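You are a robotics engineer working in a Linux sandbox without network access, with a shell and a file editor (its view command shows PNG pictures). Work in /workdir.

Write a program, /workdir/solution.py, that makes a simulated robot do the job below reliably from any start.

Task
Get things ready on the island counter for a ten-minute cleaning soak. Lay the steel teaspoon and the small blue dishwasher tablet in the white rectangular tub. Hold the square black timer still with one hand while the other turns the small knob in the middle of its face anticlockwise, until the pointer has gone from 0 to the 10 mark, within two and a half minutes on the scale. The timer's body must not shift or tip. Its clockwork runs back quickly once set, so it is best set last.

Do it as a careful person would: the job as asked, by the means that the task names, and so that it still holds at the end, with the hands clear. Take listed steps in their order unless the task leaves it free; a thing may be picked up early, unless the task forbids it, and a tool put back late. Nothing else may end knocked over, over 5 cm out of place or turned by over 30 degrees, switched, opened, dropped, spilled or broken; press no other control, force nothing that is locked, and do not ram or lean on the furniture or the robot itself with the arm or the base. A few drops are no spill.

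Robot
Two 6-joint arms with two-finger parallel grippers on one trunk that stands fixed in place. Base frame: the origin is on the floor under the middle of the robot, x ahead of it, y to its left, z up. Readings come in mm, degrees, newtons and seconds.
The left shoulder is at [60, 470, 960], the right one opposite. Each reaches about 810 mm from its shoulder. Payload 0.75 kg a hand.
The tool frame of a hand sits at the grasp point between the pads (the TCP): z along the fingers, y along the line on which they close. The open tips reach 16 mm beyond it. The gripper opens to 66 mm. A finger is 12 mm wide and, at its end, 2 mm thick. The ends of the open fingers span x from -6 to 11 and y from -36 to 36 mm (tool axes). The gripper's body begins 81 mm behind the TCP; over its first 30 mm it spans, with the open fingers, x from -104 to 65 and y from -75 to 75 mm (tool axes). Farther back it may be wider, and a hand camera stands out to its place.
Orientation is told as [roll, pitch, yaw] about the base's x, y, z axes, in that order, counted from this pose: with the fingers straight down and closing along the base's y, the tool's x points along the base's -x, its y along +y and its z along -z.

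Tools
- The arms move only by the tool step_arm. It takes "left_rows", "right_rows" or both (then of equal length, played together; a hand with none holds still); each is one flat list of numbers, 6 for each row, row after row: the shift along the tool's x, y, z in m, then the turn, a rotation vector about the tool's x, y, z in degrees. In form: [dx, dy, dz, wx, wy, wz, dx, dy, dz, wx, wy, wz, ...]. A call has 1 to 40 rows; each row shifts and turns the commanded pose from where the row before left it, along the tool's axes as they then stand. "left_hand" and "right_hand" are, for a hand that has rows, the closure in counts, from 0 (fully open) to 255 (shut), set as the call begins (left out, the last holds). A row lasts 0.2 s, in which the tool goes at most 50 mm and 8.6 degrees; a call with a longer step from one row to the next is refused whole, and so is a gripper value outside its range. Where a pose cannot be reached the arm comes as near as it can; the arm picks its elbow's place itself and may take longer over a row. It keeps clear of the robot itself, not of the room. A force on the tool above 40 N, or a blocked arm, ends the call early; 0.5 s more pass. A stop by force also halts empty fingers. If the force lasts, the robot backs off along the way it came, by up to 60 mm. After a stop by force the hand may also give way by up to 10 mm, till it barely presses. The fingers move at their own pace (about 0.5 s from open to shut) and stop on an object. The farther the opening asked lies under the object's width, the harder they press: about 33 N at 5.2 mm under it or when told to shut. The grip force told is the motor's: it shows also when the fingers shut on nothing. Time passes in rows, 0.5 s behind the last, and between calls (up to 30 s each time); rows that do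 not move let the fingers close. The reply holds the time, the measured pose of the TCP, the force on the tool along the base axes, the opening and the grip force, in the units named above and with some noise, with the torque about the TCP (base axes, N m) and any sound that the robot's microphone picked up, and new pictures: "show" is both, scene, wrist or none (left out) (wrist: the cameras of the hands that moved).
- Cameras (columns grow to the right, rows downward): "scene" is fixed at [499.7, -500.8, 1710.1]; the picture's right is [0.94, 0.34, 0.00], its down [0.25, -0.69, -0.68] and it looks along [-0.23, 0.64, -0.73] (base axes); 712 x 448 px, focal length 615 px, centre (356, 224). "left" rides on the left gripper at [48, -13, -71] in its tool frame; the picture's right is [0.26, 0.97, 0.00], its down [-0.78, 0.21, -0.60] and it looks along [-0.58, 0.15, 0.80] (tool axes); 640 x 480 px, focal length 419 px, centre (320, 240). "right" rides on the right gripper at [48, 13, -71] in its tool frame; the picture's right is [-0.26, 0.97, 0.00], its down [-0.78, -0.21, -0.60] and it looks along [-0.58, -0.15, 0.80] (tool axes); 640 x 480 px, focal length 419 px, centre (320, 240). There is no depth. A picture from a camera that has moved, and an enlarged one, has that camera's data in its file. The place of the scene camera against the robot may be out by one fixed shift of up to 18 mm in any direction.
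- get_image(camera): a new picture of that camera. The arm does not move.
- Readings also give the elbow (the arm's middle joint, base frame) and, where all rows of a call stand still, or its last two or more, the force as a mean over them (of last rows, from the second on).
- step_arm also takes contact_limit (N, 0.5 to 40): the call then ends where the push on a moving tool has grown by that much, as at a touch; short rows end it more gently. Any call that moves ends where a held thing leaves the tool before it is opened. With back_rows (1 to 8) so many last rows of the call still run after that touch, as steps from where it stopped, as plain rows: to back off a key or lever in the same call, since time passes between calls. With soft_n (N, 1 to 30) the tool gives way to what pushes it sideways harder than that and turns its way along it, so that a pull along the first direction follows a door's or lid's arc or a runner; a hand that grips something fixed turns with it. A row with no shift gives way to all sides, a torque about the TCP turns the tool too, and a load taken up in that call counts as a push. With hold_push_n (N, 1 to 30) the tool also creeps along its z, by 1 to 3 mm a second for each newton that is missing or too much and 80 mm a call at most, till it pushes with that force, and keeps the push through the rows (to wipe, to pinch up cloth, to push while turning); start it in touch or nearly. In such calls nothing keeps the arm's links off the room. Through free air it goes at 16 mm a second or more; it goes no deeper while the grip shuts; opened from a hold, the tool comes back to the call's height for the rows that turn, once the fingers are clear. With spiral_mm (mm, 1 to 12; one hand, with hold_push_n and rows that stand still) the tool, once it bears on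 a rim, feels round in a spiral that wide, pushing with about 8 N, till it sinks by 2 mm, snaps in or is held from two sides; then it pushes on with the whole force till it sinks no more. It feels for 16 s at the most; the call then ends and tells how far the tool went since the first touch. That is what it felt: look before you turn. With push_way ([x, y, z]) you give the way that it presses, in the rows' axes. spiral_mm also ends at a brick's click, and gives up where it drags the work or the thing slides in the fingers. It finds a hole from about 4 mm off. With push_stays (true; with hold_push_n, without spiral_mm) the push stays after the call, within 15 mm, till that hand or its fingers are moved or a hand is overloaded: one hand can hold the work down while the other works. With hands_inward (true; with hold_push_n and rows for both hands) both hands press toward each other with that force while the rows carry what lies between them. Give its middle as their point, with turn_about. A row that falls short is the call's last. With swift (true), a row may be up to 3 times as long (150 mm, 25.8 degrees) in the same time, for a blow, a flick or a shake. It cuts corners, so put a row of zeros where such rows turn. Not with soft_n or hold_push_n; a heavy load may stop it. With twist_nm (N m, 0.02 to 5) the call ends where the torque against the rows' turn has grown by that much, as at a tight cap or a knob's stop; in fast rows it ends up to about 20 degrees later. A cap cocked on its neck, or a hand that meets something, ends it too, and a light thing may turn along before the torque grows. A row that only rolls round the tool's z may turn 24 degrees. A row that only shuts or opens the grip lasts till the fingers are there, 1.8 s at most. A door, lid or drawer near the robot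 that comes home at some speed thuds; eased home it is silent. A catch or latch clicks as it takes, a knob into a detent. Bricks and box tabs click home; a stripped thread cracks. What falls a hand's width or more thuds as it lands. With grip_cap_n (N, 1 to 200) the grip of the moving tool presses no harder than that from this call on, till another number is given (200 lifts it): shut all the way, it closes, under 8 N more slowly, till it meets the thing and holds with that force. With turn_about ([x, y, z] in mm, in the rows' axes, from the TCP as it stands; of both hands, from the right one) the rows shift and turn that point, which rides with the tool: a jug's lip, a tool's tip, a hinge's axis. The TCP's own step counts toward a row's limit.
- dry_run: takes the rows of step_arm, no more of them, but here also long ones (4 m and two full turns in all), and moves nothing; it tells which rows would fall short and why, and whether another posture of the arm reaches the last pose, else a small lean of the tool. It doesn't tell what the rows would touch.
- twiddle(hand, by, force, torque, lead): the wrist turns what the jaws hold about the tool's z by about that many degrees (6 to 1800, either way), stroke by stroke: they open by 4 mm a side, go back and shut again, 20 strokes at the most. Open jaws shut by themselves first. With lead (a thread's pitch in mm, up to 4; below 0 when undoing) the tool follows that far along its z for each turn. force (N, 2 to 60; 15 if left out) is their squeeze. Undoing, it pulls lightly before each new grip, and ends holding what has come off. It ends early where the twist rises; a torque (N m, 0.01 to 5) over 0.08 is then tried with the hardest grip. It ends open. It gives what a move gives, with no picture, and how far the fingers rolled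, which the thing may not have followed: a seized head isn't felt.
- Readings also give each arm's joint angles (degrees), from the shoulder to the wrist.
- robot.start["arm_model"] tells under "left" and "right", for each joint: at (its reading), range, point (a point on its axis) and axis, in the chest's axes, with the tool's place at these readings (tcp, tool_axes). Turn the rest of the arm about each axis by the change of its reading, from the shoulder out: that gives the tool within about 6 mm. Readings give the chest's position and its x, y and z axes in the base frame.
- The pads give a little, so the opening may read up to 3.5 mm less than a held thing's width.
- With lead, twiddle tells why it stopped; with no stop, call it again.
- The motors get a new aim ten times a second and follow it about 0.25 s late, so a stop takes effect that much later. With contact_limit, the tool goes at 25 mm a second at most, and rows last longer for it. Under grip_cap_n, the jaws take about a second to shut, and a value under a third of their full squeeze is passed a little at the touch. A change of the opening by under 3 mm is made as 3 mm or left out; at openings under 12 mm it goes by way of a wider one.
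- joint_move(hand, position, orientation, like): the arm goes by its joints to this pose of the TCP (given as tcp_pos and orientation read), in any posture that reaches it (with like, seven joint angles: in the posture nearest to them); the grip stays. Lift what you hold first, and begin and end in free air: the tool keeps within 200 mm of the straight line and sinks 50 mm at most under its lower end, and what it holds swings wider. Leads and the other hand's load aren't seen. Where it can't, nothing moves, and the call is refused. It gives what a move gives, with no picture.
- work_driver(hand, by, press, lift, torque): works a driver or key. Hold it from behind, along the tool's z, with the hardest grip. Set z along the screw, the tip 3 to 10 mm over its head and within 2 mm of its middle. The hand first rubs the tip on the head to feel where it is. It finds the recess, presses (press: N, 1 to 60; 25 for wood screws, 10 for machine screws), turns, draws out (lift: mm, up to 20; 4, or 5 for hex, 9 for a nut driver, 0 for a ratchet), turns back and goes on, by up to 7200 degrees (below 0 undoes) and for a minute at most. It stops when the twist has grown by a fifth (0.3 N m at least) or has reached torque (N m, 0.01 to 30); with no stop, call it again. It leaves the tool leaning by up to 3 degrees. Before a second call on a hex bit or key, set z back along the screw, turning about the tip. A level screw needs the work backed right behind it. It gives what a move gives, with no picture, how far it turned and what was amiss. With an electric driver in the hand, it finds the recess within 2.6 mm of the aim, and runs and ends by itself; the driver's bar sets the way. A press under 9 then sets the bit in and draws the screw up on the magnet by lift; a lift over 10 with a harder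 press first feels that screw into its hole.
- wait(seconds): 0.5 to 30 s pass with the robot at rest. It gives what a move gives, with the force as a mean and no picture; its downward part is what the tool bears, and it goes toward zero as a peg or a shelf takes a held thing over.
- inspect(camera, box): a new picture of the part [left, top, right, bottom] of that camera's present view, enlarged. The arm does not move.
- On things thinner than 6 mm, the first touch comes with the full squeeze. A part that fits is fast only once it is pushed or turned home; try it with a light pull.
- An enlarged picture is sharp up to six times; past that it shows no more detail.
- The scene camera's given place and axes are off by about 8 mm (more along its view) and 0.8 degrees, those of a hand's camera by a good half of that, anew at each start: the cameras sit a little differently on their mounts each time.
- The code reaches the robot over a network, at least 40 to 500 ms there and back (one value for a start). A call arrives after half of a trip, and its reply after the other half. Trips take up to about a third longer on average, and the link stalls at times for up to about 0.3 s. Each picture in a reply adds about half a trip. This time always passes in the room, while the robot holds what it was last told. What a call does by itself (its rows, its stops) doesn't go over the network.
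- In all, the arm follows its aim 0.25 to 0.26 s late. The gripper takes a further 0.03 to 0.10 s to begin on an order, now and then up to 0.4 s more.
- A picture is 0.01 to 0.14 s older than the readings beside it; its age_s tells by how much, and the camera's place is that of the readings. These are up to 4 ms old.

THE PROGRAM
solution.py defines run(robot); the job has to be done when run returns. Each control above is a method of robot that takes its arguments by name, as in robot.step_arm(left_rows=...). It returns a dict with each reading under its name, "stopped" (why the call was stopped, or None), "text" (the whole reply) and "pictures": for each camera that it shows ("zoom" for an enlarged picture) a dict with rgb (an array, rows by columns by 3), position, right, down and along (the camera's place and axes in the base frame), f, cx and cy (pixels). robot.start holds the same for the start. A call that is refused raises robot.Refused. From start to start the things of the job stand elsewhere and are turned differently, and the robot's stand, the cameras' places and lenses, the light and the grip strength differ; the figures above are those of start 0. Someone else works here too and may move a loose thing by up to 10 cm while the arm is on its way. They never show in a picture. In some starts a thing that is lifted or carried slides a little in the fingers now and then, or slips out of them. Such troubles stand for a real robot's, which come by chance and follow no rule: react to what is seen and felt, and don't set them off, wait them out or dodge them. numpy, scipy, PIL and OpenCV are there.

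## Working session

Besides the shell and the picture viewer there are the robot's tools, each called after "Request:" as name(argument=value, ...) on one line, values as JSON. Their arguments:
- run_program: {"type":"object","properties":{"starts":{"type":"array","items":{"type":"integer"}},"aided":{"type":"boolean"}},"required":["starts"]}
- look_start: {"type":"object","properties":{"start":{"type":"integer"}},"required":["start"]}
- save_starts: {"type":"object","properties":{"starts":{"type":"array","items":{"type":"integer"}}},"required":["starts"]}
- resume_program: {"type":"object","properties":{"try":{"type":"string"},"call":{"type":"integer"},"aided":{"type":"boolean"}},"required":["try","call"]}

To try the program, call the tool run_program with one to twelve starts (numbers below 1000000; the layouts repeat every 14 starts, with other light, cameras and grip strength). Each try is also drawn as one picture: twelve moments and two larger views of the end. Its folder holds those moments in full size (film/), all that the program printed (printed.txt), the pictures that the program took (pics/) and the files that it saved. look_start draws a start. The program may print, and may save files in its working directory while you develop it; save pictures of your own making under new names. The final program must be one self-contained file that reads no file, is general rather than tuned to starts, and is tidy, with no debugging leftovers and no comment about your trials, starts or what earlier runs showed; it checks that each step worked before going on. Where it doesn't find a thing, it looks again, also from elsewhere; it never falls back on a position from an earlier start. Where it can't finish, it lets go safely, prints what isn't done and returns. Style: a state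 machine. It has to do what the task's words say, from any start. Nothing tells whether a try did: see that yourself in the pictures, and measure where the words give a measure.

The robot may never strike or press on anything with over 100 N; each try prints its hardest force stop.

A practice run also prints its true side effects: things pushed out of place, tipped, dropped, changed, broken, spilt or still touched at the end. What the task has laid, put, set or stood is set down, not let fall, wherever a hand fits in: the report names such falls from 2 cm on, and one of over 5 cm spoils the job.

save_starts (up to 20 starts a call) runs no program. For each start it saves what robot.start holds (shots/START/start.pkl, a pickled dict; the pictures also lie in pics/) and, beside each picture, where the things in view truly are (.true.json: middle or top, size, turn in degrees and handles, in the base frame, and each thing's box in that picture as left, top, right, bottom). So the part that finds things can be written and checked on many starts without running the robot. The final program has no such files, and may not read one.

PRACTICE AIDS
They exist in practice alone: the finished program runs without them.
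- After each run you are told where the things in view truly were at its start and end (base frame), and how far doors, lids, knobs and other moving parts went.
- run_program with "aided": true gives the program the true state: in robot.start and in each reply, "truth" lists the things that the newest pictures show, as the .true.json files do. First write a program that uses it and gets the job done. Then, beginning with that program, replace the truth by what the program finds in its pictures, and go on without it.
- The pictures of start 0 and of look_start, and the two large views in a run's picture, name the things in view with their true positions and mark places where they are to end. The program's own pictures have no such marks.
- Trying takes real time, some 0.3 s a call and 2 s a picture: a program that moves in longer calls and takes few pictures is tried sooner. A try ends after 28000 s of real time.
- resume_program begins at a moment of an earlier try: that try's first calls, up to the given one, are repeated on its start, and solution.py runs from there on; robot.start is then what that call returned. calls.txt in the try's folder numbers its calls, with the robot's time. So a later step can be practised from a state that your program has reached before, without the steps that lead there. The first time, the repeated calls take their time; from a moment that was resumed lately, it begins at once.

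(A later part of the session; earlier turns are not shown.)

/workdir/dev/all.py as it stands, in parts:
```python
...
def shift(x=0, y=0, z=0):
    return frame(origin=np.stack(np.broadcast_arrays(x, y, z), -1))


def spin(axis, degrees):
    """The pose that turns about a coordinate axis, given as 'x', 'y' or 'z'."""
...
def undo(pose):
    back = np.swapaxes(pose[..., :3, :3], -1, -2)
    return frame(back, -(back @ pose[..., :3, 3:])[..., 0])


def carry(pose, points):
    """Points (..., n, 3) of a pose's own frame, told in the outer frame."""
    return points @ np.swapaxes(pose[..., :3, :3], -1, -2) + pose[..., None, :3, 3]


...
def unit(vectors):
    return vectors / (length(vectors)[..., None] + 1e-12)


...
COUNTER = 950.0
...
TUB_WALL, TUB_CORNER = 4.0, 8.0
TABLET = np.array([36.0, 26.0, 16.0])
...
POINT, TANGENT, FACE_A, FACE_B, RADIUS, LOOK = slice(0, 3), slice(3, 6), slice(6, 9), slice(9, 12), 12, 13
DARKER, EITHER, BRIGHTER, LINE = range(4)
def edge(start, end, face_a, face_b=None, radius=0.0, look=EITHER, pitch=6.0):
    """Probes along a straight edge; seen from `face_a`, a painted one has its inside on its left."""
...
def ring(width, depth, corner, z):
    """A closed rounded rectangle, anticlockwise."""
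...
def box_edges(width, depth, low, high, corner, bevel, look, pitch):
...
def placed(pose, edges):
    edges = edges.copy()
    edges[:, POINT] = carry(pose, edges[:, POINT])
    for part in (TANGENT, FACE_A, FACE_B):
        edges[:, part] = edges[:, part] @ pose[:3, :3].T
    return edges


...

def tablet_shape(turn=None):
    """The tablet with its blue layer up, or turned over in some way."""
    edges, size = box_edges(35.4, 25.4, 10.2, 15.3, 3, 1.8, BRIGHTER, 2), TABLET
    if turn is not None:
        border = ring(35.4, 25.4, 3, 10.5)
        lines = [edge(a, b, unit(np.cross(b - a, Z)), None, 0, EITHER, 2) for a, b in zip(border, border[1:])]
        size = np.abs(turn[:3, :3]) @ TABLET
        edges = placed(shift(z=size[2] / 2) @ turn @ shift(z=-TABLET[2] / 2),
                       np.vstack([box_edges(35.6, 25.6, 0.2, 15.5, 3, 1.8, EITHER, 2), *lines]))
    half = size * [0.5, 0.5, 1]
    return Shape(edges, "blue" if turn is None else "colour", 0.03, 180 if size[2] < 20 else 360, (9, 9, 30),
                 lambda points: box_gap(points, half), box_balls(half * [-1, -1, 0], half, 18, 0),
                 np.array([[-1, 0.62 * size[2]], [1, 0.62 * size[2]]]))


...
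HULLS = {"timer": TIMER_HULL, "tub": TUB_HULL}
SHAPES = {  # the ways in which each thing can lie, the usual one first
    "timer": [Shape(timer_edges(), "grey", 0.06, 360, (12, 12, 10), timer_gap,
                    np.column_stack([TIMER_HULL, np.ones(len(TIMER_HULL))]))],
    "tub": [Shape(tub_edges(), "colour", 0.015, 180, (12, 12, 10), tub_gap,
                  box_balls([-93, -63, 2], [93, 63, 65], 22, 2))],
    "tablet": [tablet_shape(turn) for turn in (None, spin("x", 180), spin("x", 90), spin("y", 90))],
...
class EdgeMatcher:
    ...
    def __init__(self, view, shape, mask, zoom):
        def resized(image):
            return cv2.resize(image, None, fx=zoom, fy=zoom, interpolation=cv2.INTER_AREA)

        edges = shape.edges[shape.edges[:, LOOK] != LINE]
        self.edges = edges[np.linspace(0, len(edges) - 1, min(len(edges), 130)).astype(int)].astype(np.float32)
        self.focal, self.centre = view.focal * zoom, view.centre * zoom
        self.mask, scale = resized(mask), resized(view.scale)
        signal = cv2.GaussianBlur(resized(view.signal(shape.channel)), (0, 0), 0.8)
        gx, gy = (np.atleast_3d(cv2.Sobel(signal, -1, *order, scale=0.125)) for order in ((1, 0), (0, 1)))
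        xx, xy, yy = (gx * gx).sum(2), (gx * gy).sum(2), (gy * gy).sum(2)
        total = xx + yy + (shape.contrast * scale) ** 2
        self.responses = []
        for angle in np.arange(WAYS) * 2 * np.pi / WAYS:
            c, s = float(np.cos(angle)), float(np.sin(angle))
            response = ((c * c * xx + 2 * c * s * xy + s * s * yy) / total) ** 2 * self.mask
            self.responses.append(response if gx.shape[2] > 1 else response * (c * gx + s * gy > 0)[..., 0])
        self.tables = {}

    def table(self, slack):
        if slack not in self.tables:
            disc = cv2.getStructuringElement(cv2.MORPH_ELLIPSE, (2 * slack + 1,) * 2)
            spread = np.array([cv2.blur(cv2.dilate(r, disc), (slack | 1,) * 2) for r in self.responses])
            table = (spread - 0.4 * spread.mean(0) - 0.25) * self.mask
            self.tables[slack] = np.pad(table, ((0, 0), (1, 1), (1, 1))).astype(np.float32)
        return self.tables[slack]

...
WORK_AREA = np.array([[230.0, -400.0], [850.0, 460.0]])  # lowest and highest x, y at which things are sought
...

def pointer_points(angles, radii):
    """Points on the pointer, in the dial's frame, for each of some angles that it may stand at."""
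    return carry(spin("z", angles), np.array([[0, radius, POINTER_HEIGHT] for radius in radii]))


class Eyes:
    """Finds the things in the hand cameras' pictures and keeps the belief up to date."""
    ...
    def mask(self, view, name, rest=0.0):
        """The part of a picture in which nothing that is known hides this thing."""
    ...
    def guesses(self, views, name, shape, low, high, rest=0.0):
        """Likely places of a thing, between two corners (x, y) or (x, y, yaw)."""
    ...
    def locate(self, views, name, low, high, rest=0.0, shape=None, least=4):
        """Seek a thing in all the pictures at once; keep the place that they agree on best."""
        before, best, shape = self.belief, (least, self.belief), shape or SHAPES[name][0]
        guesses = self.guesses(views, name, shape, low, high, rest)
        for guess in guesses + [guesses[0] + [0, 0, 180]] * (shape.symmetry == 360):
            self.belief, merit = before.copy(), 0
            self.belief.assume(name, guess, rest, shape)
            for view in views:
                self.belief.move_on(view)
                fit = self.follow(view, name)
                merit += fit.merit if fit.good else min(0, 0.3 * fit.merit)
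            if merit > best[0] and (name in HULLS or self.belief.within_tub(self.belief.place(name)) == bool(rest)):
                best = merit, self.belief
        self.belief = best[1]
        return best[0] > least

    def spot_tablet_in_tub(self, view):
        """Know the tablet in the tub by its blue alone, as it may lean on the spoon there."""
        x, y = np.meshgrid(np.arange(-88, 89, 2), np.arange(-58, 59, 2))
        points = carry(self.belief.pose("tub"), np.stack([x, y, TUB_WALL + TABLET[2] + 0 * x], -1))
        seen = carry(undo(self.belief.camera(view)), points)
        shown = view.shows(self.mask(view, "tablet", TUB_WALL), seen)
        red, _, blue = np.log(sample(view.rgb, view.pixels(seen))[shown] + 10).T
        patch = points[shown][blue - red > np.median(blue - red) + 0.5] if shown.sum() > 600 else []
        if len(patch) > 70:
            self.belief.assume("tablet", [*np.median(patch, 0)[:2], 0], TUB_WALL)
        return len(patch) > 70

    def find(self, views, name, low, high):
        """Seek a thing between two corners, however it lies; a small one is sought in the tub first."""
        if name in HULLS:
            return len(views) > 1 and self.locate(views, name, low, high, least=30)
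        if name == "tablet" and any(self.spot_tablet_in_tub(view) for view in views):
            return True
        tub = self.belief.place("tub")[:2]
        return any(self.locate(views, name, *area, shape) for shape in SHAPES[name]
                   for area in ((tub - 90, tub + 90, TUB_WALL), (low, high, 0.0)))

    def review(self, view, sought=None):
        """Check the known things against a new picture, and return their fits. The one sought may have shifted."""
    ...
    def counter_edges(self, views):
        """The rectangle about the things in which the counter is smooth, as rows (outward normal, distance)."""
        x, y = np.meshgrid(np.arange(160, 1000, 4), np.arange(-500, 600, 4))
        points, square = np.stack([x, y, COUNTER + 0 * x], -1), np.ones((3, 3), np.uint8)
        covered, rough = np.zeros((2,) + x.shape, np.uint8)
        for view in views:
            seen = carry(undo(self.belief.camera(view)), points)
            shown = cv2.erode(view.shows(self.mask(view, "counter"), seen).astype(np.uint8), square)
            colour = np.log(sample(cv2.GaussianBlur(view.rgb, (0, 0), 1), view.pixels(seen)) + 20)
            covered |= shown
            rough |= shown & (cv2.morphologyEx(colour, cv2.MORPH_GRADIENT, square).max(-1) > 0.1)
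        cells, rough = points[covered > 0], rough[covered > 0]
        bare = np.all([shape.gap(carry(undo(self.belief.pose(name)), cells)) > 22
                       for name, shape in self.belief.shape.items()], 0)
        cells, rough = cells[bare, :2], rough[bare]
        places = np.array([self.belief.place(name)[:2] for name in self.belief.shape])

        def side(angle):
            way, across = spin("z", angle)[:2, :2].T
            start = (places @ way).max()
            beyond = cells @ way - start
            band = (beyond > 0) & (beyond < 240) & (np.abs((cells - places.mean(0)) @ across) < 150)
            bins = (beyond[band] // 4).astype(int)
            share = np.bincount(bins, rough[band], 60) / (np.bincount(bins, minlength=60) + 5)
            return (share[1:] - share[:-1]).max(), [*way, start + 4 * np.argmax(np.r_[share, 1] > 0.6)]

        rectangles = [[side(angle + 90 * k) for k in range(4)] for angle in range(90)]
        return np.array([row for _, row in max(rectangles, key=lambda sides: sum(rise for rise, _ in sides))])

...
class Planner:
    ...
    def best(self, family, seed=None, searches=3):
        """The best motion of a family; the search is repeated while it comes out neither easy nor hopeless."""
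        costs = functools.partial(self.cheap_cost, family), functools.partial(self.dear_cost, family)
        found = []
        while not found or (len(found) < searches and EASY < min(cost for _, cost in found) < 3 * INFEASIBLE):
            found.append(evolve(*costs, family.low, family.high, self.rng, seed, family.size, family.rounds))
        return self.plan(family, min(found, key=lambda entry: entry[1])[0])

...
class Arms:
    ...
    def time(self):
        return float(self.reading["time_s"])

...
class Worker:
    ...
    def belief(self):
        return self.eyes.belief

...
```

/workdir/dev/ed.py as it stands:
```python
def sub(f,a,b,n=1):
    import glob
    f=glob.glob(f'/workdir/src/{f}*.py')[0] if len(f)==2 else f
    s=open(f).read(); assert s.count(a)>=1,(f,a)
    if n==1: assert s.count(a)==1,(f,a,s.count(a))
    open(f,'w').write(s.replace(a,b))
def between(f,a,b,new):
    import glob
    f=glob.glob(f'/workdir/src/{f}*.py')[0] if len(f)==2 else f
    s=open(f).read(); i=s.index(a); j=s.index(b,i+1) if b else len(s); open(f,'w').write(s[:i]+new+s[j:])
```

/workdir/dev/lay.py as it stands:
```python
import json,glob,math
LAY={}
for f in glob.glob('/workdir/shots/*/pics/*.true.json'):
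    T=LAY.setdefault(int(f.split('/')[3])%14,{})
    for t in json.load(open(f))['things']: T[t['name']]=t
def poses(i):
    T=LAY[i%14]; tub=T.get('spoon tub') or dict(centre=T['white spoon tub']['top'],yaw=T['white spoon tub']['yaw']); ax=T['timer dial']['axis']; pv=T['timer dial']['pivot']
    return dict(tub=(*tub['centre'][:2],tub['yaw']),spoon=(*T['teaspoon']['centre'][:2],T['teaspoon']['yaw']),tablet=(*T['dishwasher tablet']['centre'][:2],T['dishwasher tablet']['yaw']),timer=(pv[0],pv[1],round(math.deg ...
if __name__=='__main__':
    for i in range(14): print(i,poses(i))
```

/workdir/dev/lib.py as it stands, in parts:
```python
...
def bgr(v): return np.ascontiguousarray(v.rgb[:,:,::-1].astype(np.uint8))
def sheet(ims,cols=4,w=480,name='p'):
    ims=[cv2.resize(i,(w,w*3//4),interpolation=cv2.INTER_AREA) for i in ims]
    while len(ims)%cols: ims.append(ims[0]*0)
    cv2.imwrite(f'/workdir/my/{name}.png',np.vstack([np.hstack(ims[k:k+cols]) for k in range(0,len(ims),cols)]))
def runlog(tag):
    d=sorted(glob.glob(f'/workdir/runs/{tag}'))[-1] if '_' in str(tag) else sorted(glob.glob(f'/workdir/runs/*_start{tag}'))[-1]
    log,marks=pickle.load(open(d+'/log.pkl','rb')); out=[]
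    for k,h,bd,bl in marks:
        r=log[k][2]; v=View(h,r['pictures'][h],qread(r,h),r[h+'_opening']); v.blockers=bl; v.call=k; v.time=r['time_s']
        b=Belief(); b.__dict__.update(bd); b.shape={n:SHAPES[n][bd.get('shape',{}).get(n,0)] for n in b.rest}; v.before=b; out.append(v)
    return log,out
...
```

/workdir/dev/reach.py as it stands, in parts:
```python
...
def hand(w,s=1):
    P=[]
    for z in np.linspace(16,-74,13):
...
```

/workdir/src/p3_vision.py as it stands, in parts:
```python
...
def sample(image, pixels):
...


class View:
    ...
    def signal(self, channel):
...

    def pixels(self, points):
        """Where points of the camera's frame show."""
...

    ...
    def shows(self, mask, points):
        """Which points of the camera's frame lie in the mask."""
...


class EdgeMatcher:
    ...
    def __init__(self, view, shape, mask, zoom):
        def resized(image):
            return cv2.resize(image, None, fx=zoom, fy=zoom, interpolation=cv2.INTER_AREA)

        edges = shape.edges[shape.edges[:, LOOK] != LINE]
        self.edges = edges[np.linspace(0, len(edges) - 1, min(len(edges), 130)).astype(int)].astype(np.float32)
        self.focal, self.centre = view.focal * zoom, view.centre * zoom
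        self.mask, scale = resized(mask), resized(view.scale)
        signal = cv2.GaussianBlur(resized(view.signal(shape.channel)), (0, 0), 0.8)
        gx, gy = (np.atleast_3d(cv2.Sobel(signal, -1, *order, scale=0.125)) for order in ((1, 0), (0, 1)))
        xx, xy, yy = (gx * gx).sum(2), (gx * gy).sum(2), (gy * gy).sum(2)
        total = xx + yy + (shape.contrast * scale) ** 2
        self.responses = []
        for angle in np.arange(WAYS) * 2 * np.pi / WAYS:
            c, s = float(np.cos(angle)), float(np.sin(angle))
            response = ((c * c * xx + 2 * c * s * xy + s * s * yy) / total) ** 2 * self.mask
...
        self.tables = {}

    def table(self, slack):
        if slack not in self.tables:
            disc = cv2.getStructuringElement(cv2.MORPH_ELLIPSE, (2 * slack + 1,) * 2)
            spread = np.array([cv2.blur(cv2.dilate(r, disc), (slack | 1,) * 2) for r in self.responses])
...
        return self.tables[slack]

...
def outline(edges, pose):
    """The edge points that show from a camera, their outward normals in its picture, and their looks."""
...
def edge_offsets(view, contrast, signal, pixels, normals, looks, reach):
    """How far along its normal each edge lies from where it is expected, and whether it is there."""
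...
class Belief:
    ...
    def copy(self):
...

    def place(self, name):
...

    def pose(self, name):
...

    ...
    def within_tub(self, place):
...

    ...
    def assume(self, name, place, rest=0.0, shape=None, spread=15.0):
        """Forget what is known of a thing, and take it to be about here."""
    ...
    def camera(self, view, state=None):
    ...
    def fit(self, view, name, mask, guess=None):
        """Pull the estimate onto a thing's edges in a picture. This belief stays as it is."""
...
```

```bash
cd /workdir && cat dev/wrap.py dev/faults.py dev/lib.py dev/ed.py dev/t8.py dev/t11.py dev/t12.py
```

```text
# ---- dev only
import pickle as _pickle, time as _time, traceback as _tb
np.set_printoptions(precision=1, suppress=True, linewidth=200)
class _Proxy:
    def __init__(s, r): s._r=r; s.log=[('start',{},r.start)]; s.start=r.start; s.Refused=r.Refused; s.marks=[]
    def __getattr__(s,n):
        f=getattr(s._r,n)
        def g(**k):
            try: out=f(**k)
            except s.Refused as e: s.log.append((n,k,str(e))); _say('REFUSED',n,e); raise
            s.log.append((n,k,out))
            if out.get('stopped'): _say('STOPPED',len(s.log)-1,out['stopped'])
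            return out
        return g
_LINES=[]; _TRAIL=[]
def _say(*a): _LINES.append(' '.join(map(str,a)))
def _hook(cls,name,before=None,after=None):
    f=getattr(cls,name)
    @functools.wraps(f)
    def g(self,*a,**k):
        if before: before(self,*a,**k)
        out=f(self,*a,**k)
        if after: after(self,out,*a,**k)
        return out
    setattr(cls,name,g)
def _state(n):
    def b(s,*a):
        _say(f'{s.arms.time():6.1f} #{len(s.arms.robot.log)} {n} {s.target} {list(s.doubted) or ""}'+(f' plan {s.plan.hand[0]} {s.plan.cost:.1f} {s.plan.choice}' if n in('approach','lay','hold_timer') else '')+(f' hold {s.hold.cost:.1f} {s.hold.choice} {s.stroke}' if n=='hold_timer' else ''))
        if n in 'recover search slide_tub pick turn_knob take_stock seek'.split(): _TRAIL.append(n[:4]+(':'+min(s.doubted,key=list(SHAPES).index)[:3] if n=='seek' else ''))
    return b
for _n in 'recover finish take_stock seek search plan_transfer approach pick carry_over lay make_room plan_return slide_tub plan_timer hold_timer turn_knob check_pointer let_go'.split(): _hook(Job,_n,_state(_n))
_hook(Worker,'view',after=lambda s,v,hand: s.arms.robot.marks.append((len(s.arms.robot.log)-1,hand,s.belief.copy(),v.blockers)))
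_hook(Eyes,'review',before=lambda s,v,*a: setattr(s,'_b',s.belief.copy()),after=lambda s,f,v,*a: _say('     look',v.hand[0],round(v.opening,1),' '.join(f'{n}:{x.hits}/{x.probes}{"*"*x.good}{s.belief.place(n)-s._b.place(n) if x.good else ""}' for n,x in f.items() if x.probes>8)))
_hook(Eyes,'pointer',after=lambda s,a,v: _say('     pointer',a and round(a,1)))
_hook(Job,'found',before=lambda s,n,b: _say('     found',n,s.belief.place(n),s.belief.rest[n],[x is s.belief.shape[n] for x in SHAPES[n]].index(True),'moved',s.belief.place(n)-b))
_hook(Worker,'enter',after=lambda s,o,hand,leg,*a,**k: _say('     entered',(undo(leg.poses[-1])@s.tool(hand))[:3,3],'dz',round(s.tool(hand)[2,3]-leg.poses[-1][2,3],1)))
_hook(Worker,'glide',after=lambda s,o,hand,poses,*a,**k: k.get('free',True) and _say('       glided',hand[0],len(poses),(undo(poses[-1])@s.tool(hand))[:3,3],np.round(100*(s.arms.joints(hand)-s.belief.joints(hand,poses[-1]))).astype(int),s.arms.time()))
_hook(Eyes,'agreement',after=lambda s,a,v: _say('     agreement',round(a,2)))
_hook(Arms,'grip',after=lambda s,o,hand,opening,*a: opening or _say('     grip',o))
_run=run
def run(robot):
    p=_Proxy(robot); t=_time.process_time()
    try: _run(p)
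    except Exception: _say(_tb.format_exc()); print('CRASH',_tb.format_exc()[-300:])
    finally:
        print(' '.join(_TRAIL),'cpu',round(_time.process_time()-t),'calls',len(p.log))
        open('trace.txt','w').write('\n'.join(_LINES)+'\n')
        _pickle.dump((p.log,[(k,h,{**b.__dict__,'shape':{n:[x is sh for x in SHAPES[n]].index(True) for n,sh in b.shape.items()}},bl) for k,h,b,bl in p.marks]),open('log.pkl','wb'))

# ---- dev only: faked troubles
_F={}
def _fake_move(s,name,lo=35,hi=100):
    rng=_F['rng']; b=s.belief
    if name not in b.shape: return
    for _ in range(500):
        d=rng.uniform(lo,hi)*spin('z',rng.uniform(0,360))[:3,0]+Z*rng.uniform(-30,30)
        place=b.place(name)+d; P=s.planner('left')
        if b.inside_counter(place)>(55 if name in HULLS else 35) and not (name not in HULLS and b.within_tub(place)) and P.thing_gaps(moved_balls(lying(place),b.shape[name].balls),[name]+b.contents())>12:
            b.state[SLOTS[name]]=place
            if name=='tub':
                s.home=s.home+d
                for t in b.contents(): b.state[SLOTS[t]]+=d*[1,1,0]
            _say('FAULT move',name,d); _TRAIL.append(f'<move {name} {length(d[:2]):.0f}>'); return
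def _once(key):
    if key in _F['todo']: _F['todo'].remove(key); return True
def _init(s,robot):
    _F['rng']=rng=np.random.default_rng(int(robot.start['pictures']['scene']['rgb'].sum()))
    _F['todo']=[_MOVES[rng.integers(len(_MOVES))],_DROPS[rng.integers(len(_DROPS))]]
_MOVES=['spoon','tablet','tub spoon','tub tablet','timer seek','timer plan','late spoon','late tablet']
_DROPS=['drop spoon','drop tablet','drop tablet']
_hook(Job,'__init__',_init)
_hook(Job,'plan_transfer',lambda s: _once(s.target) and _fake_move(s,s.target))
_hook(Job,'carry_over',lambda s: _once('tub '+s.target) and _fake_move(s,'tub'))
_hook(Job,'plan_timer',lambda s: (_once('timer seek') or ('timer' in s.unmoved and _once('timer plan'))) and _fake_move(s,'timer'))
def _late(s):
    if _once('late '+s.target):
        d=_F['rng'].uniform(22,40)*spin('z',_F['rng'].uniform(0,360))[:3,0]; s.belief.state[SLOTS[s.target]]+=d
        s.plan=s.planner(s.plan.hand).revised(s.plan); _TRAIL.append(f'<late {s.target}>'); _say('FAULT late',d)
        s.reach(s.plan.hand,s.plan.legs[0])
_hook(Job,'pick',_late)
_follow=Arms.follow
def _follow2(s,paths,pace=36,*a,**k):
    job=_F.get('job')
    if pace==25 and job.load and _once('drop '+job.target):
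        (hand,way),=paths.items(); n=int(_F['rng'].integers(1,len(way)))
        _follow(s,{hand:way[:n]},pace,*a,**k); _TRAIL.append(f'<drop {job.target} {job.tool(hand)[:3,3].round()}>'); _say('FAULT drop')
        s.send({hand:[s.command[hand]]},**{f'{hand}_hand':closure(s.opening(hand)+14)}); s.send({hand:[s.command[hand]]},**{f'{hand}_hand':255})
        paths={hand:way[n:]}
    return _follow(s,paths,pace,*a,**k)
Arms.follow=_follow2
_hook(Job,'run',lambda s:_F.update(job=s))
import glob,pickle,sys,time
def source(parts='p*'): return ''.join(open(f).read() for f in sorted(glob.glob(f'/workdir/src/{parts}.py')))
import os
exec(compile(source(os.environ.get('PARTS','p*')),'all.py','exec'))
open('/workdir/dev/all.py','w').write(source())
np.set_printoptions(precision=1, suppress=True, linewidth=200)
from lay import poses as _poses
def truth(s):
    t=_poses(s); x,y,a=t['timer']; t['timer']=(x-23*np.cos(np.radians(a)),y-23*np.sin(np.radians(a)),a); return {k:np.array(v,float) for k,v in t.items()}
def load(s): return pickle.load(open(sorted(glob.glob(f'/workdir/runs/*_start{s}/log.pkl'))[-1],'rb'))
def qread(r,h): return np.delete(np.array(r[h+'_joint angles'],float),2)
def survey(s):
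    return [View(t[5:],r['pictures'][t[5:]],qread(r,t[5:]),66.) for t,_,r in pickle.load(open(sorted(glob.glob(f'/workdir/runs/*_start{s}/log.pkl'))[0],'rb')) if t.startswith('view_') and r['pictures']]
def draw(im,dbg,k=1):
    px,n,m,f,noise=dbg[:5]
    for p,mm,ff,nn in zip(px,m,f,noise):
        cv2.circle(im,(int(p[0]*k*16),int(p[1]*k*16)),20,(0,255,0) if ff and abs(mm)<1.2*nn else (0,0,255),-1,cv2.LINE_AA,4)
def bgr(v): return np.ascontiguousarray(v.rgb[:,:,::-1].astype(np.uint8))
def sheet(ims,cols=4,w=480,name='p'):
    ims=[cv2.resize(i,(w,w*3//4),interpolation=cv2.INTER_AREA) for i in ims]
    while len(ims)%cols: ims.append(ims[0]*0)
    cv2.imwrite(f'/workdir/my/{name}.png',np.vstack([np.hstack(ims[k:k+cols]) for k in range(0,len(ims),cols)]))
def runlog(tag):
    d=sorted(glob.glob(f'/workdir/runs/{tag}'))[-1] if '_' in str(tag) else sorted(glob.glob(f'/workdir/runs/*_start{tag}'))[-1]
    log,marks=pickle.load(open(d+'/log.pkl','rb')); out=[]
    for k,h,bd,bl in marks:
        r=log[k][2]; v=View(h,r['pictures'][h],qread(r,h),r[h+'_opening']); v.blockers=bl; v.call=k; v.time=r['time_s']
        b=Belief(); b.__dict__.update(bd); b.shape={n:SHAPES[n][bd.get('shape',{}).get(n,0)] for n in b.rest}; v.before=b; out.append(v)
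    return log,out
def overlay(v,b,names=None):
    im=bgr(v); E=Eyes(); E.belief=b
    for n in names or b.rest:
        if n not in b.rest: continue
        P=undo(b.camera(v))@b.pose(n); pts=carry(P,outline(b.shape[n].edges,P)[0]); ok=v.shows(E.mask(v,n,b.rest[n]),pts)
        for p in v.pixels(pts[ok]): cv2.circle(im,(int(p[0]*16),int(p[1]*16)),20,(0,255,0),-1,cv2.LINE_AA,4)
    cv2.putText(im,f'{v.hand[0]} {v.call} {v.time}',(5,25),0,0.8,(0,255,255),2)
    return im
def probes(v,b,n,im=None,reach=2):
    im=bgr(v) if im is None else im; E=Eyes(); E.belief=b
    P=undo(b.camera(v))@b.pose(n); pts,nr,lk=outline(b.shape[n].edges,P); pts=carry(P,pts); ok=v.shows(E.mask(v,n,b.rest[n]),pts)
    if ok.sum()<2: return im
    pts,nr,lk=pts[ok],nr[ok],lk[ok]; px=v.pixels(pts); noise=np.hypot(.7,.3*v.focal/pts[:,2])
    off,found=edge_offsets(v,b.shape[n].contrast,v.signal(b.shape[n].channel),px,nr,lk,reach*np.median(noise)/.7)
    for p,o,f,nn,d in zip(px,off,found,noise,nr):
        c=(0,255,0) if f and abs(o)<np.hypot(.75,2*np.sqrt(nn**2-.49)) else (0,200,255) if f else (0,0,255)
        cv2.circle(im,(int(p[0]*16),int(p[1]*16)),24,c,-1,cv2.LINE_AA,4)
    return im
def surveyed(tag):
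    tag=str(tag); s=int(tag.split('start')[-1]); V=survey(s) if 140<=s<154 else runlog(tag)[1][:8]
    views={h:[v for v in V if v.hand==h] for h in SIDE}; V=[views[hand][k] for k in (3, 2, 1, 0) for hand in SIDE]
    E=Eyes(); d=pickle.load(open(f'/tmp/belief_{tag}.pkl','rb')); d['shape']={n:SHAPES[n][0] for n in d['shape']}; E.belief.__dict__.update(d)
    return E,V
TAGS=[str(k) for k in range(140,154)]+'012_start2 013_start0 013_start1 013_start3 013_start4 013_start5 013_start7'.split()
View.call=View.time=0
def sub(f,a,b,n=1):
    import glob
    f=glob.glob(f'/workdir/src/{f}*.py')[0] if len(f)==2 else f
    s=open(f).read(); assert s.count(a)>=1,(f,a)
    if n==1: assert s.count(a)==1,(f,a,s.count(a))
    open(f,'w').write(s.replace(a,b))
def between(f,a,b,new):
    import glob
    f=glob.glob(f'/workdir/src/{f}*.py')[0] if len(f)==2 else f
    s=open(f).read(); i=s.index(a); j=s.index(b,i+1) if b else len(s); open(f,'w').write(s[:i]+new+s[j:])
from lib import *
from multiprocessing import Pool
cv2.setNumThreads(1)
_a=Eyes.agreement
def ag(s,V):
    a=_a(s,V); s.ags.append(round(a,2)); return a
Eyes.agreement=ag
def one(tag):
    out=[];t=time.time(); s=int(tag.split('start')[-1])
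    V=survey(s) if 140<=s<154 else runlog(tag)[1][:8]
    E=Eyes(); tr=truth(s); E.ags=[]
    views={h:[v for v in V if v.hand==h] for h in SIDE}
    for h in SIDE: E.calibrate_mount(views[h])
    V=[views[hand][k] for k in (3, 2, 1, 0) for hand in SIDE]
    ok=E.calibrate_arms(V); out.append(E.ags)
    if not ok: return tag+f' FAILED {E.ags}'
    for name in ('tablet','spoon'): E.locate(V,name,*WORK_AREA)
    E.belief.counter=E.counter_edges(V)
    for name in SHAPES:
        e=E.belief.place(name)-tr[name]; e[2]=wrap(e[2],SHAPES[name][0].symmetry); out.append(f'{name[:3]} {e.round().astype(int) if name in E.belief.shape else None}')
    d=dict(E.belief.__dict__); d['shape']=list(d['shape'])
    pickle.dump(d,open(f'/tmp/belief_{tag}.pkl','wb'))
    return f'{tag} {time.time()-t:.0f}s '+' '.join(map(str,out))
with Pool(2) as p:
    for o in p.imap(one,sys.argv[1:] or TAGS+[d.split('/')[-1] for d in sorted(glob.glob('/workdir/runs/01[4-9]_*')+glob.glob('/workdir/runs/0[2-9]*_*'))]): print(o,flush=True)
from lib import *
import resource
log,V=runlog('017_start66'); V=V[:8]; del log
print(resource.getrusage(resource.RUSAGE_SELF).ru_maxrss//1024)
E=Eyes(); views={h:[v for v in V if v.hand==h] for h in SIDE}; t=time.time()
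for h in SIDE: E.calibrate_mount(views[h])
V=[views[hand][k] for k in (3, 2, 1, 0) for hand in SIDE]
print(E.calibrate_arms(V),resource.getrusage(resource.RUSAGE_SELF).ru_maxrss//1024,time.time()-t)
for name in ('tablet','spoon'): print(E.locate(V,name,*WORK_AREA),E.belief.place(name))
print(resource.getrusage(resource.RUSAGE_SELF).ru_maxrss//1024,time.time()-t)
from lib import *
ims=[]
for tag,calls,guess in (('019_start81',(47,52),[513,181,-45]),('019_start82',(52,),[520,10,0])):
    log,V=runlog(tag)
    for v in V:
        if v.call not in calls: continue
        E=Eyes(); E.belief=v.before.copy(); c=np.array(guess[:2])
        for k,sh in enumerate(SHAPES['tablet']):
            G=E.guesses([v],'tablet',sh,c-130,c+130); out=[]
            for g in G:
                b=E.belief.copy(); b.assume('tablet',g,0,sh); f=b.fit(v,'tablet',E.mask(v,'tablet')); out.append((f.merit,f))
            print(tag,v.call,k,*[f'{f.belief.place("tablet").round()} {f.hits}/{f.probes}' for m,f in out])
            if k in(1,2):
                f=max(out,key=lambda e:e[0])[1]; b=f.belief
                px=v.pixels(carry(undo(b.camera(v)),np.array([[*b.place('tablet')[:2],958]])))[0]
                im=cv2.resize(bgr(v),None,fx=4,fy=4,interpolation=cv2.INTER_CUBIC)
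                P=undo(b.camera(v))@b.pose('tablet'); pts,nr,lk=outline(sh.edges,P); pts=carry(P,pts); p=v.pixels(pts)
                off,found=edge_offsets(v,sh.contrast,v.signal(sh.channel),p,nr,lk,2)
                for q,o,ff in zip(p,off,found): cv2.circle(im,(int(q[0]*4),int(q[1]*4)),2,(0,255,0) if ff and abs(o)<1.2 else (0,200,255) if ff else (0,0,255),-1)
                ims.append(cv2.getRectSubPix(im,(480,360),tuple(map(float,px*4))))
sheet(ims,3,480)
```

```bash
cd /workdir/dev && export OMP_NUM_THREADS=1 OPENBLAS_NUM_THREADS=1 && cat > /tmp/e.py <<'EOF'
from ed import *
sub('p3','''            self.responses.append(response if gx.shape[2] > 1 else response * (c * gx + s * gy > 0)[..., 0])
''','''            response = response if gx.shape[2] > 1 else response * (c * gx + s * gy > 0)[..., 0]
            self.responses.append((100 * response).astype(np.uint8))
''')
sub('p3','''            table = (spread - 0.4 * spread.mean(0) - 0.25) * self.mask
            self.tables[slack] = np.pad(table, ((0, 0), (1, 1), (1, 1))).astype(np.float32)
''','''            table = (spread - (0.4 * spread.mean(0) + 25).round().astype(np.int8)) * self.mask
            self.tables[slack] = np.pad(table.astype(np.int8), ((0, 0), (1, 1), (1, 1)))
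''')
EOF
python - <<'EOF'
import sys; sys.path.insert(0,'/workdir/dev')
exec(open('/tmp/e.py').read())
EOF
python t11.py; ls /workdir/runs | tail -15
```

```text
208
True 310 5.027226448059082
True [ 335.9 -181.4   28.2]
True [321.7  79.7 112.2]
317 8.940806150436401
018_start60
018_start61
018_start62
019_start70
019_start71
019_start72
019_start73
019_start74
019_start77
019_start78
019_start79
019_start80
019_start81
019_start82
019_start83
```

```bash
cd /workdir/dev && export OMP_NUM_THREADS=1 OPENBLAS_NUM_THREADS=1 && cat > t12.py <<'EOF'
from lib import *
ims=[]
for tag,guess in (('019_start81',[513,181]),('019_start82',[520,10])):
    log,V=runlog(tag)
    print(tag,[(v.call,v.hand[0]) for v in V])
    for v in V[8:]:
        if v.call<40 or v.call>60: continue
        E=Eyes(); E.belief=v.before.copy(); c=np.array(guess[:2]); sh=SHAPES['tablet'][1]
        G=E.guesses([v],'tablet',sh,c-40,c+40); out=[]
        for g in G:
            b=E.belief.copy(); b.assume('tablet',g,0,sh); f=b.fit(v,'tablet',E.mask(v,'tablet')); out.append((f.hits,f))
        print(tag,v.call,*[f'{f.belief.place("tablet").round()} {f.hits}/{f.probes}' for m,f in out])
        f=max(out,key=lambda e:e[0])[1]; b=f.belief
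        if f.hits<20: continue
        px=v.pixels(carry(undo(b.camera(v)),np.array([[*b.place('tablet')[:2],958]])))[0]
        k=5; im=cv2.resize(bgr(v),None,fx=k,fy=k,interpolation=cv2.INTER_CUBIC)
        P=undo(b.camera(v))@b.pose('tablet'); pts,nr,lk=outline(sh.edges,P); pts=carry(P,pts); p=v.pixels(pts)
        off,found=edge_offsets(v,sh.contrast,v.signal(sh.channel),p,nr,lk,2)
        for q,o,ff in zip(p,off,found): cv2.circle(im,(int(q[0]*k),int(q[1]*k)),2,(0,255,0) if ff and abs(o)<1.2 else (0,200,255) if ff else (0,0,255),-1)
        ims.append(cv2.getRectSubPix(im,(560,420),tuple(map(float,px*k))))
sheet(ims,3,560)
EOF
python t12.py; grep -n "tablet" ../runs/019_start82/*.txt | tail -20 | cut -c1-220
```

```text
019_start81 [(5, 'r'), (8, 'r'), (10, 'r'), (12, 'r'), (15, 'l'), (18, 'l'), (20, 'l'), (22, 'l'), (24, 'l'), (29, 'l'), (35, 'l'), (37, 'l'), (47, 'l'), (49, 'l'), (52, 'l'), (55, 'r'), (58, 'r'), (60, 'r'), (62, 'r'), (65, 'l'), (68, 'l'), (70, 'l'), (72, 'l'), (74, 'l'), (82, 'l'), (84, 'l'), (86, 'l'), (89, 'r'), (90, 'l'), (94, 'r'), (101, 'r'), (104, 'r')]
019_start81 47 [513. 184. 129.] 46/60 [513. 184. -51.] 43/58 [510. 174.  37.] 23/49 [490. 152.  45.] 6/16
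019_start81 49 [518. 181. 107.] 0/2 [525. 177.  15.] 0/10 [521. 177. 198.] 0/7 [506. 177. 167.] 0/5
019_start81 52 [513. 180. 136.] 38/93 [512. 180. -44.] 38/93 [511. 184.  42.] 34/93 [495. 155. 135.] 17/48
019_start81 55 [473. 141.   0.] 0/0 [473. 141.  90.] 0/0 [473. 141. 150.] 0/0 [500. 141.   0.] 0/0
019_start81 58 [473. 141.   0.] 0/0 [473. 141.  90.] 0/0 [473. 141. 150.] 0/0 [500. 141.   0.] 0/0
019_start81 60 [482. 185. 120.] 0/0 [509. 185.   0.] 0/0 [500. 185. 150.] 0/0 [491. 185.  60.] 0/0
019_start82 [(5, 'r'), (8, 'r'), (10, 'r'), (12, 'r'), (15, 'l'), (18, 'l'), (20, 'l'), (22, 'l'), (25, 'l'), (30, 'l'), (36, 'l'), (38, 'l'), (48, 'l'), (50, 'l'), (52, 'l'), (55, 'r'), (58, 'r'), (60, 'r'), (62, 'r'), (65, 'l'), (68, 'l'), (70, 'l'), (72, 'l'), (75, 'r'), (79, 'r'), (80, 'l'), (85, 'r'), (92, 'r'), (95, 'r')]
019_start82 48 [518.  40. -29.] 24/40 [518.  40. 151.] 22/40 [520.  32.  66.] 18/30 [551.  45. 106.] 6/19
019_start82 50 [569. -35. 134.] 27/53 [559. -31. 183.] 25/41 [559. -31.   3.] 24/42 [546. -32. 180.] 28/37
019_start82 52 [516.  39. -29.] 51/83 [516.  39. 151.] 51/83 [513.  43.  61.] 37/71 [566. -38. -44.] 28/51
019_start82 55 [533.  32.  90.] 0/0 [542.  14.  90.] 0/0 [551.   6. 150.] 0/0 [542.  32.  30.] 0/0
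019_start82 58 [480. -30.   0.] 0/0 [480. -30.  90.] 0/0 [480. -30. 150.] 0/0 [498. -30.   0.] 0/0
019_start82 60 [517.  39. 151.] 52/85 [516.  39. -29.] 52/85 [524.  41.  62.] 34/78 [532.  63. 148.] 23/61
../runs/019_start82/printed.txt:1:Halted: the tablet has slipped out
../runs/019_start82/printed.txt:2:The spoon and the tablet are in the tub, and the timer is set.
../runs/019_start82/printed.txt:3:take pick seek:spo pick <move tub 38> <drop tablet [ 525.   53. 1069.]> reco seek:tab sear seek:tim turn cpu 79 calls 96
../runs/019_start82/trace.txt:18: 102.7 #37 plan_transfer tablet 
../runs/019_start82/trace.txt:19: 102.7 #37 approach tablet  plan l 4.8 [ -0.1   2.1 -35.6  -0.6   0.6  -4.2   0.2  -0.6 -21.9   0.3   0.3   3.1   0.4   0. ]
../runs/019_start82/trace.txt:20:     look l 52.1 timer:137/144*[-0.4 -0.1 -0.1] tub:24/24 tablet:56/56*[-0.1  0.4 -0.3]
../runs/019_start82/trace.txt:21: 116.7 #39 pick tablet 
../runs/019_start82/trace.txt:26: 125.4 #42 carry_over tablet 
../runs/019_start82/trace.txt:28: 139.1 #46 recover tablet 
../runs/019_start82/trace.txt:29: 139.1 #46 seek tablet ['tablet']
../runs/019_start82/trace.txt:33: 161.9 #53 search tablet ['tablet']
../runs/019_start82/trace.txt:42:     found tablet [607.7  76.4 352.1] 4.0 2 moved [191.1 149.6 200.7]
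```

View /workdir/my/p.png

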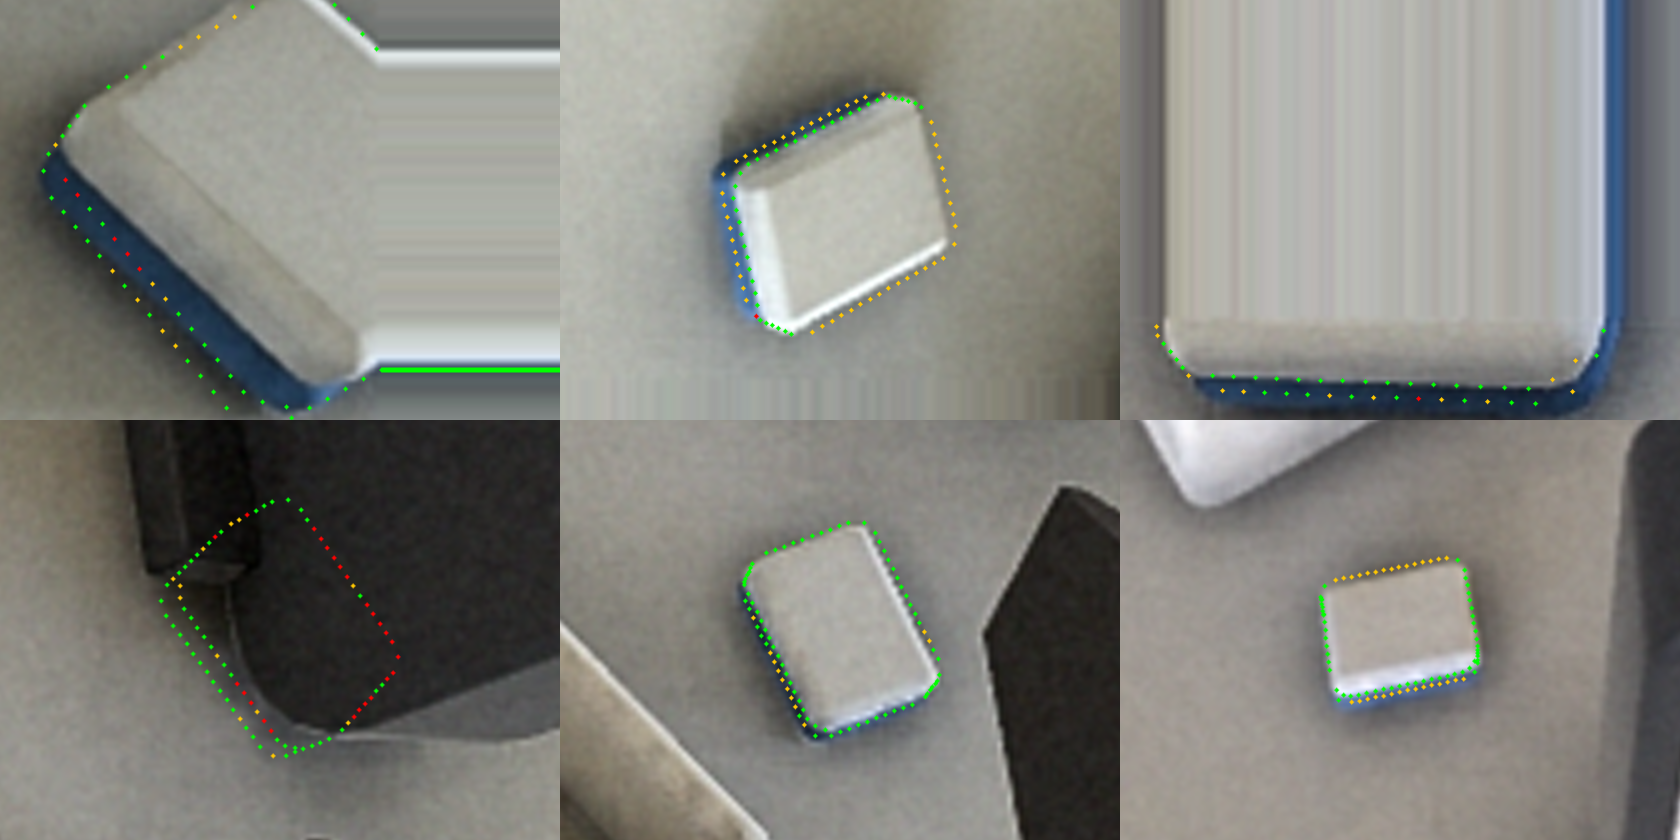

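```bash
cd /workdir/dev && export OMP_NUM_THREADS=1 OPENBLAS_NUM_THREADS=1 && cat > t13.py <<'EOF'
from lib import *
cases=[]
for tag,calls,guess in (('019_start81',(47,52),[513,182,135]),('019_start82',(52,60),[516,39,151])):
    log,V=runlog(tag)
    for v in V:
        if v.call in calls:
            E=Eyes(); E.belief=v.before.copy(); E.review(v); cases.append((v,E,np.array(guess,float),E.mask(v,'tablet')))
def shape(w,d,c,b,z,lines=True):
    turn=spin('x',180)
    e=box_edges(w,d,0.2,z+b,c,b,EITHER,2); e=e[~((e[:,FACE_A][:,2]>0.9))]
    border=ring(w,d,c,z)
    L=[edge(a,bb,unit(np.cross(bb-a,Z)),None,0,EITHER,2) for a,bb in zip(border,border[1:])]
    return SHAPES['tablet'][1]._replace(edges=placed(shift(z=8)@turn@shift(z=-8),np.vstack([e,*L])))
res=[]
for w,d,c,b,z in itertools.product((33.6,34.3,35,35.7),(23.6,24.3,25,25.7),(2,3,4),(1,1.8),(9.5,10.5,11.5)):
    sh=shape(w,d,c,b,z); o=[]
    for v,E,g,m in cases:
        bb=E.belief.copy(); bb.assume('tablet',g,0,sh); f=bb.fit(v,'tablet',m); o.append((f.hits,f.probes))
    res.append((sum(h/p for h,p in o),(w,d,c,b,z),o))
res.sort(reverse=True)
for r in res[:15]: print(r)
EOF
python t13.py; cat ../shots/0/*/000_scene.true.json 2>/dev/null | head -50 || ls ../shots/0
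```

```text
(3.925213675213675, (34.3, 24.3, 2, 1, 9.5), [(34, 36), (61, 61), (51, 51), (51, 52)])
(3.898326898326898, (35, 24.3, 2, 1.8, 9.5), [(35, 37), (60, 63), (53, 53), (54, 54)])
(3.8924267899677734, (34.3, 24.3, 2, 1.8, 9.5), [(34, 36), (59, 61), (51, 51), (51, 52)])
(3.8459888459888463, (35, 23.6, 2, 1.8, 9.5), [(36, 37), (55, 63), (53, 53), (54, 54)])
(3.8285714285714287, (34.3, 25, 2, 1.8, 9.5), [(29, 35), (61, 61), (51, 51), (52, 52)])
(3.807622250245201, (34.3, 23.6, 2, 1, 9.5), [(34, 36), (55, 61), (51, 51), (50, 52)])
(3.7912288076222502, (34.3, 23.6, 2, 1.8, 10.5), [(34, 36), (54, 61), (51, 51), (50, 52)])
(3.79010989010989, (34.3, 25, 2, 1, 9.5), [(29, 35), (61, 61), (51, 51), (50, 52)])
(3.7876847290640394, (35, 24.3, 3, 1.8, 9.5), [(33, 35), (49, 58), (49, 49), (51, 51)])
(3.776553774094758, (34.3, 24.3, 2, 1.8, 10.5), [(29, 35), (59, 61), (51, 51), (51, 52)])
(3.763191763191763, (35, 25, 2, 1.8, 9.5), [(30, 37), (60, 63), (53, 53), (54, 54)])
(3.7554697554697554, (35.7, 24.3, 2, 1.8, 9.5), [(35, 37), (51, 63), (53, 53), (64, 64)])
(3.750218414393921, (34.3, 23.6, 2, 1.8, 9.5), [(35, 36), (51, 61), (50, 51), (50, 52)])
(3.7395967395967395, (35, 24.3, 2, 1, 9.5), [(35, 37), (50, 63), (53, 53), (54, 54)])
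(3.7237237237237237, (35, 23.6, 2, 1, 9.5), [(35, 37), (49, 63), (53, 53), (54, 54)])
{"time_s": 0.0, "things": [{"name": "teaspoon", "centre": [331.0, 124.0, 956.0], "size": [137.0, 27.0, 12.0], "yaw": 27.0, "tilt": 1, "foot_top_z": [949.0, 963.0], "box": [353, 236, 435, 255]}, {"name": "white spoon tub", "top": [490.0, 120.0, 954.0], "size": [182.0, 122.0], "yaw": 0.0}, {"name": "dishwasher tablet", "centre": [343.0, 34.0, 958.0], "size": [36.0, 26.0, 16.0], "yaw": -3.0, "tilt": 0, "foot_top_z": [950.0, 966.0], "box": [370, 278, 398, 302]}, {"name": "visual timer", "centre": [465.0, -91.0, 1048.0], "size": [196.0, 62.0, 196.0], "yaw": -87.0, "tilt": 0, "foot_top_z": [950.0, 1146.0], "box": [400, 243, 482, 448]}, {"name": "timer dial", "centre": [421.0, -94.0, 1048.0], "handles": [[418.0, -94.0, 1048.0]], "moves": "turns", "axis": [-1.0, -0.06, 0.0], "pivot": [434.0, -93.0, 1048.0], "now": 0.0, "shut_open": [0.0, 330.0], "box": [405, 320, 424, 351]}, {"name": "spoon tub", "centre": [490.0, 120.0, 984.0], "size": [190.0, 130.0, 68.0], "yaw": 0.0, "tilt": 0, "foot_top_z": [950.0, 1018.0], "box": [423, 205, 572, 328]}]}
```

```bash
cd /workdir/dev && export OMP_NUM_THREADS=1 OPENBLAS_NUM_THREADS=1 && cp -r ../src /tmp/src_ctx7 && python - <<'EOF'
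from ed import *
between('p2','def tablet_shape(','    half = size','''def tablet_shape(turn=None):
    """The tablet with its blue layer up, or turned over in some way."""
    edges, size = box_edges(35.4, 25.4, 10.2, 15.3, 3, 1.8, BRIGHTER, 2), TABLET
    if turn is not None:
        white, border = box_edges(34.3, 24.3, 0.2, 10.5, 2, 1, EITHER, 2), ring(34.3, 24.3, 2, 9.5)
        lines = [edge(a, b, unit(np.cross(b - a, Z)), None, 0, EITHER, 2) for a, b in zip(border, border[1:])]
        edges = np.vstack([edges[edges[:, 2] > 12.5], white[white[:, 2] < 9], *lines])
        edges[:, LOOK], size = EITHER, np.abs(turn[:3, :3]) @ TABLET
        edges = placed(shift(z=size[2] / 2) @ turn @ shift(z=-TABLET[2] / 2), edges)
        edges = edges[edges[:, 2] > 4]  # the shadow blurs the lowest edges
''')
sub('p4','''            if merit > best[0] and (name in HULLS or self.belief.within_tub(self.belief.place(name)) == bool(rest)):
''','''            if merit > best[0] and self.plausible(views, name):
''')
between('p4','    def spot_tablet_in_tub(','    def find(','''    def blue_among(self, view, points, mask):
        """Those of some points that show in a picture and are much bluer there than most of them."""
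        seen = carry(undo(self.belief.camera(view)), points)
        shown = view.shows(mask, seen)
        red, _, blue = np.log(sample(view.rgb, view.pixels(seen))[shown] + 10).T
        return points[shown][blue - red > np.median(blue - red) + 0.5] if shown.sum() > 600 else points[:0]

    def plausible(self, views, name):
        """A small thing rests on the tub's floor just when it is within the tub, and the tablet shows some blue."""
        belief, rest = self.belief, self.belief.rest[name]
        if name not in HULLS and belief.within_tub(belief.place(name)) != bool(rest):
            return False
        around = carry(belief.pose(name), level_grid(36, 36, 1, 4))
        return name != "tablet" or any(len(self.blue_among(view, around, self.mask(view, name, rest))) > 15
                                       for view in views)

    def spot_tablet_in_tub(self, view):
        """Know the tablet in the tub by its blue alone, as it may lean on the spoon there."""
        floor = carry(self.belief.pose("tub"), level_grid(88, 58, 2, TUB_WALL + TABLET[2]))
        patch = self.blue_among(view, floor, self.mask(view, "tablet", TUB_WALL))
        if len(patch) > 70:
            self.belief.assume("tablet", [*np.median(patch, 0)[:2], 0], TUB_WALL)
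        return len(patch) > 70

''')
sub('p4','''def pointer_points(''','''def level_grid(half_x, half_y, pitch, z):
    x, y = np.meshgrid(np.arange(-half_x, half_x + 1, pitch), np.arange(-half_y, half_y + 1, pitch))
    return np.stack([x, y, np.full(x.shape, z)], -1)


def pointer_points(''')
sub('p4','''        x, y = np.meshgrid(np.arange(160, 1000, 4), np.arange(-500, 600, 4))
        points, square = np.stack([x, y, COUNTER + 0 * x], -1), np.ones((3, 3), np.uint8)
        covered, rough = np.zeros((2,) + x.shape, np.uint8)
''','''        points, square = level_grid(420, 548, 4, COUNTER) + [580, 48, 0], np.ones((3, 3), np.uint8)
        covered, rough = np.zeros((2,) + points.shape[:2], np.uint8)
''')
EOF
cat > t12.py <<'EOF'
from lib import *
_b=Eyes.blue_among
def ba(s,v,p,m):
    o=_b(s,v,p,m); s.bl.append(len(o)); return o
Eyes.blue_among=ba
for tag,guess in (('019_start81',[513,181]),('019_start82',[520,10])):
    log,V=runlog(tag); c=np.array(guess)
    for calls in ((47,),(48,),(49,),(50,),(52,),(47,48,49,50,52),(55,58,60,62,65,68,70,72)):
        W=[v for v in V if v.call in calls]
        if not W: continue
        E=Eyes(); E.bl=[]; E.belief=W[-1].before.copy(); t=time.time()
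        for v in W: E.review(v)
        ok=E.find(W,'tablet',*((c-130,c+130) if len(W)<5 else WORK_AREA))
        print(tag,calls,ok,ok and (E.belief.place('tablet'),E.belief.rest['tablet'],[x is E.belief.shape['tablet'] for x in SHAPES['tablet']].index(True)),E.bl,round(time.time()-t))
EOF
python t12.py
```

```text
019_start81 (47,) True (array([512.7, 181.6, 135.6]), 0.0, 1) [0, 125] 0
019_start81 (49,) False False [0] 1
019_start81 (52,) True (array([512.3, 182.4, 135.5]), 0.0, 1) [0, 85] 1
019_start81 (47, 48, 49, 50, 52) True (array([512.1, 181.5, 135.5]), 0.0, 1) [0, 0, 0, 132] 1
019_start81 (55, 58, 60, 62, 65, 68, 70, 72) True (array([512. , 181.3, 134.6]), 0.0, 1) [0, 0, 0, 0, 0, 0, 0, 0, 0, 0, 0, 0, 71] 5
019_start82 (48,) False False [0, 0, 0] 1
019_start82 (50,) False False [0] 1
019_start82 (52,) False False [0, 5] 1
019_start82 (47, 48, 49, 50, 52) True (array([515.1,  40.1, 151.2]), 0.0, 1) [0, 0, 0, 44] 1
019_start82 (55, 58, 60, 62, 65, 68, 70, 72) True (array([516.5,  39. , 151.4]), 0.0, 1) [0, 0, 0, 0, 0, 0, 0, 0, 0, 0, 81] 5
```

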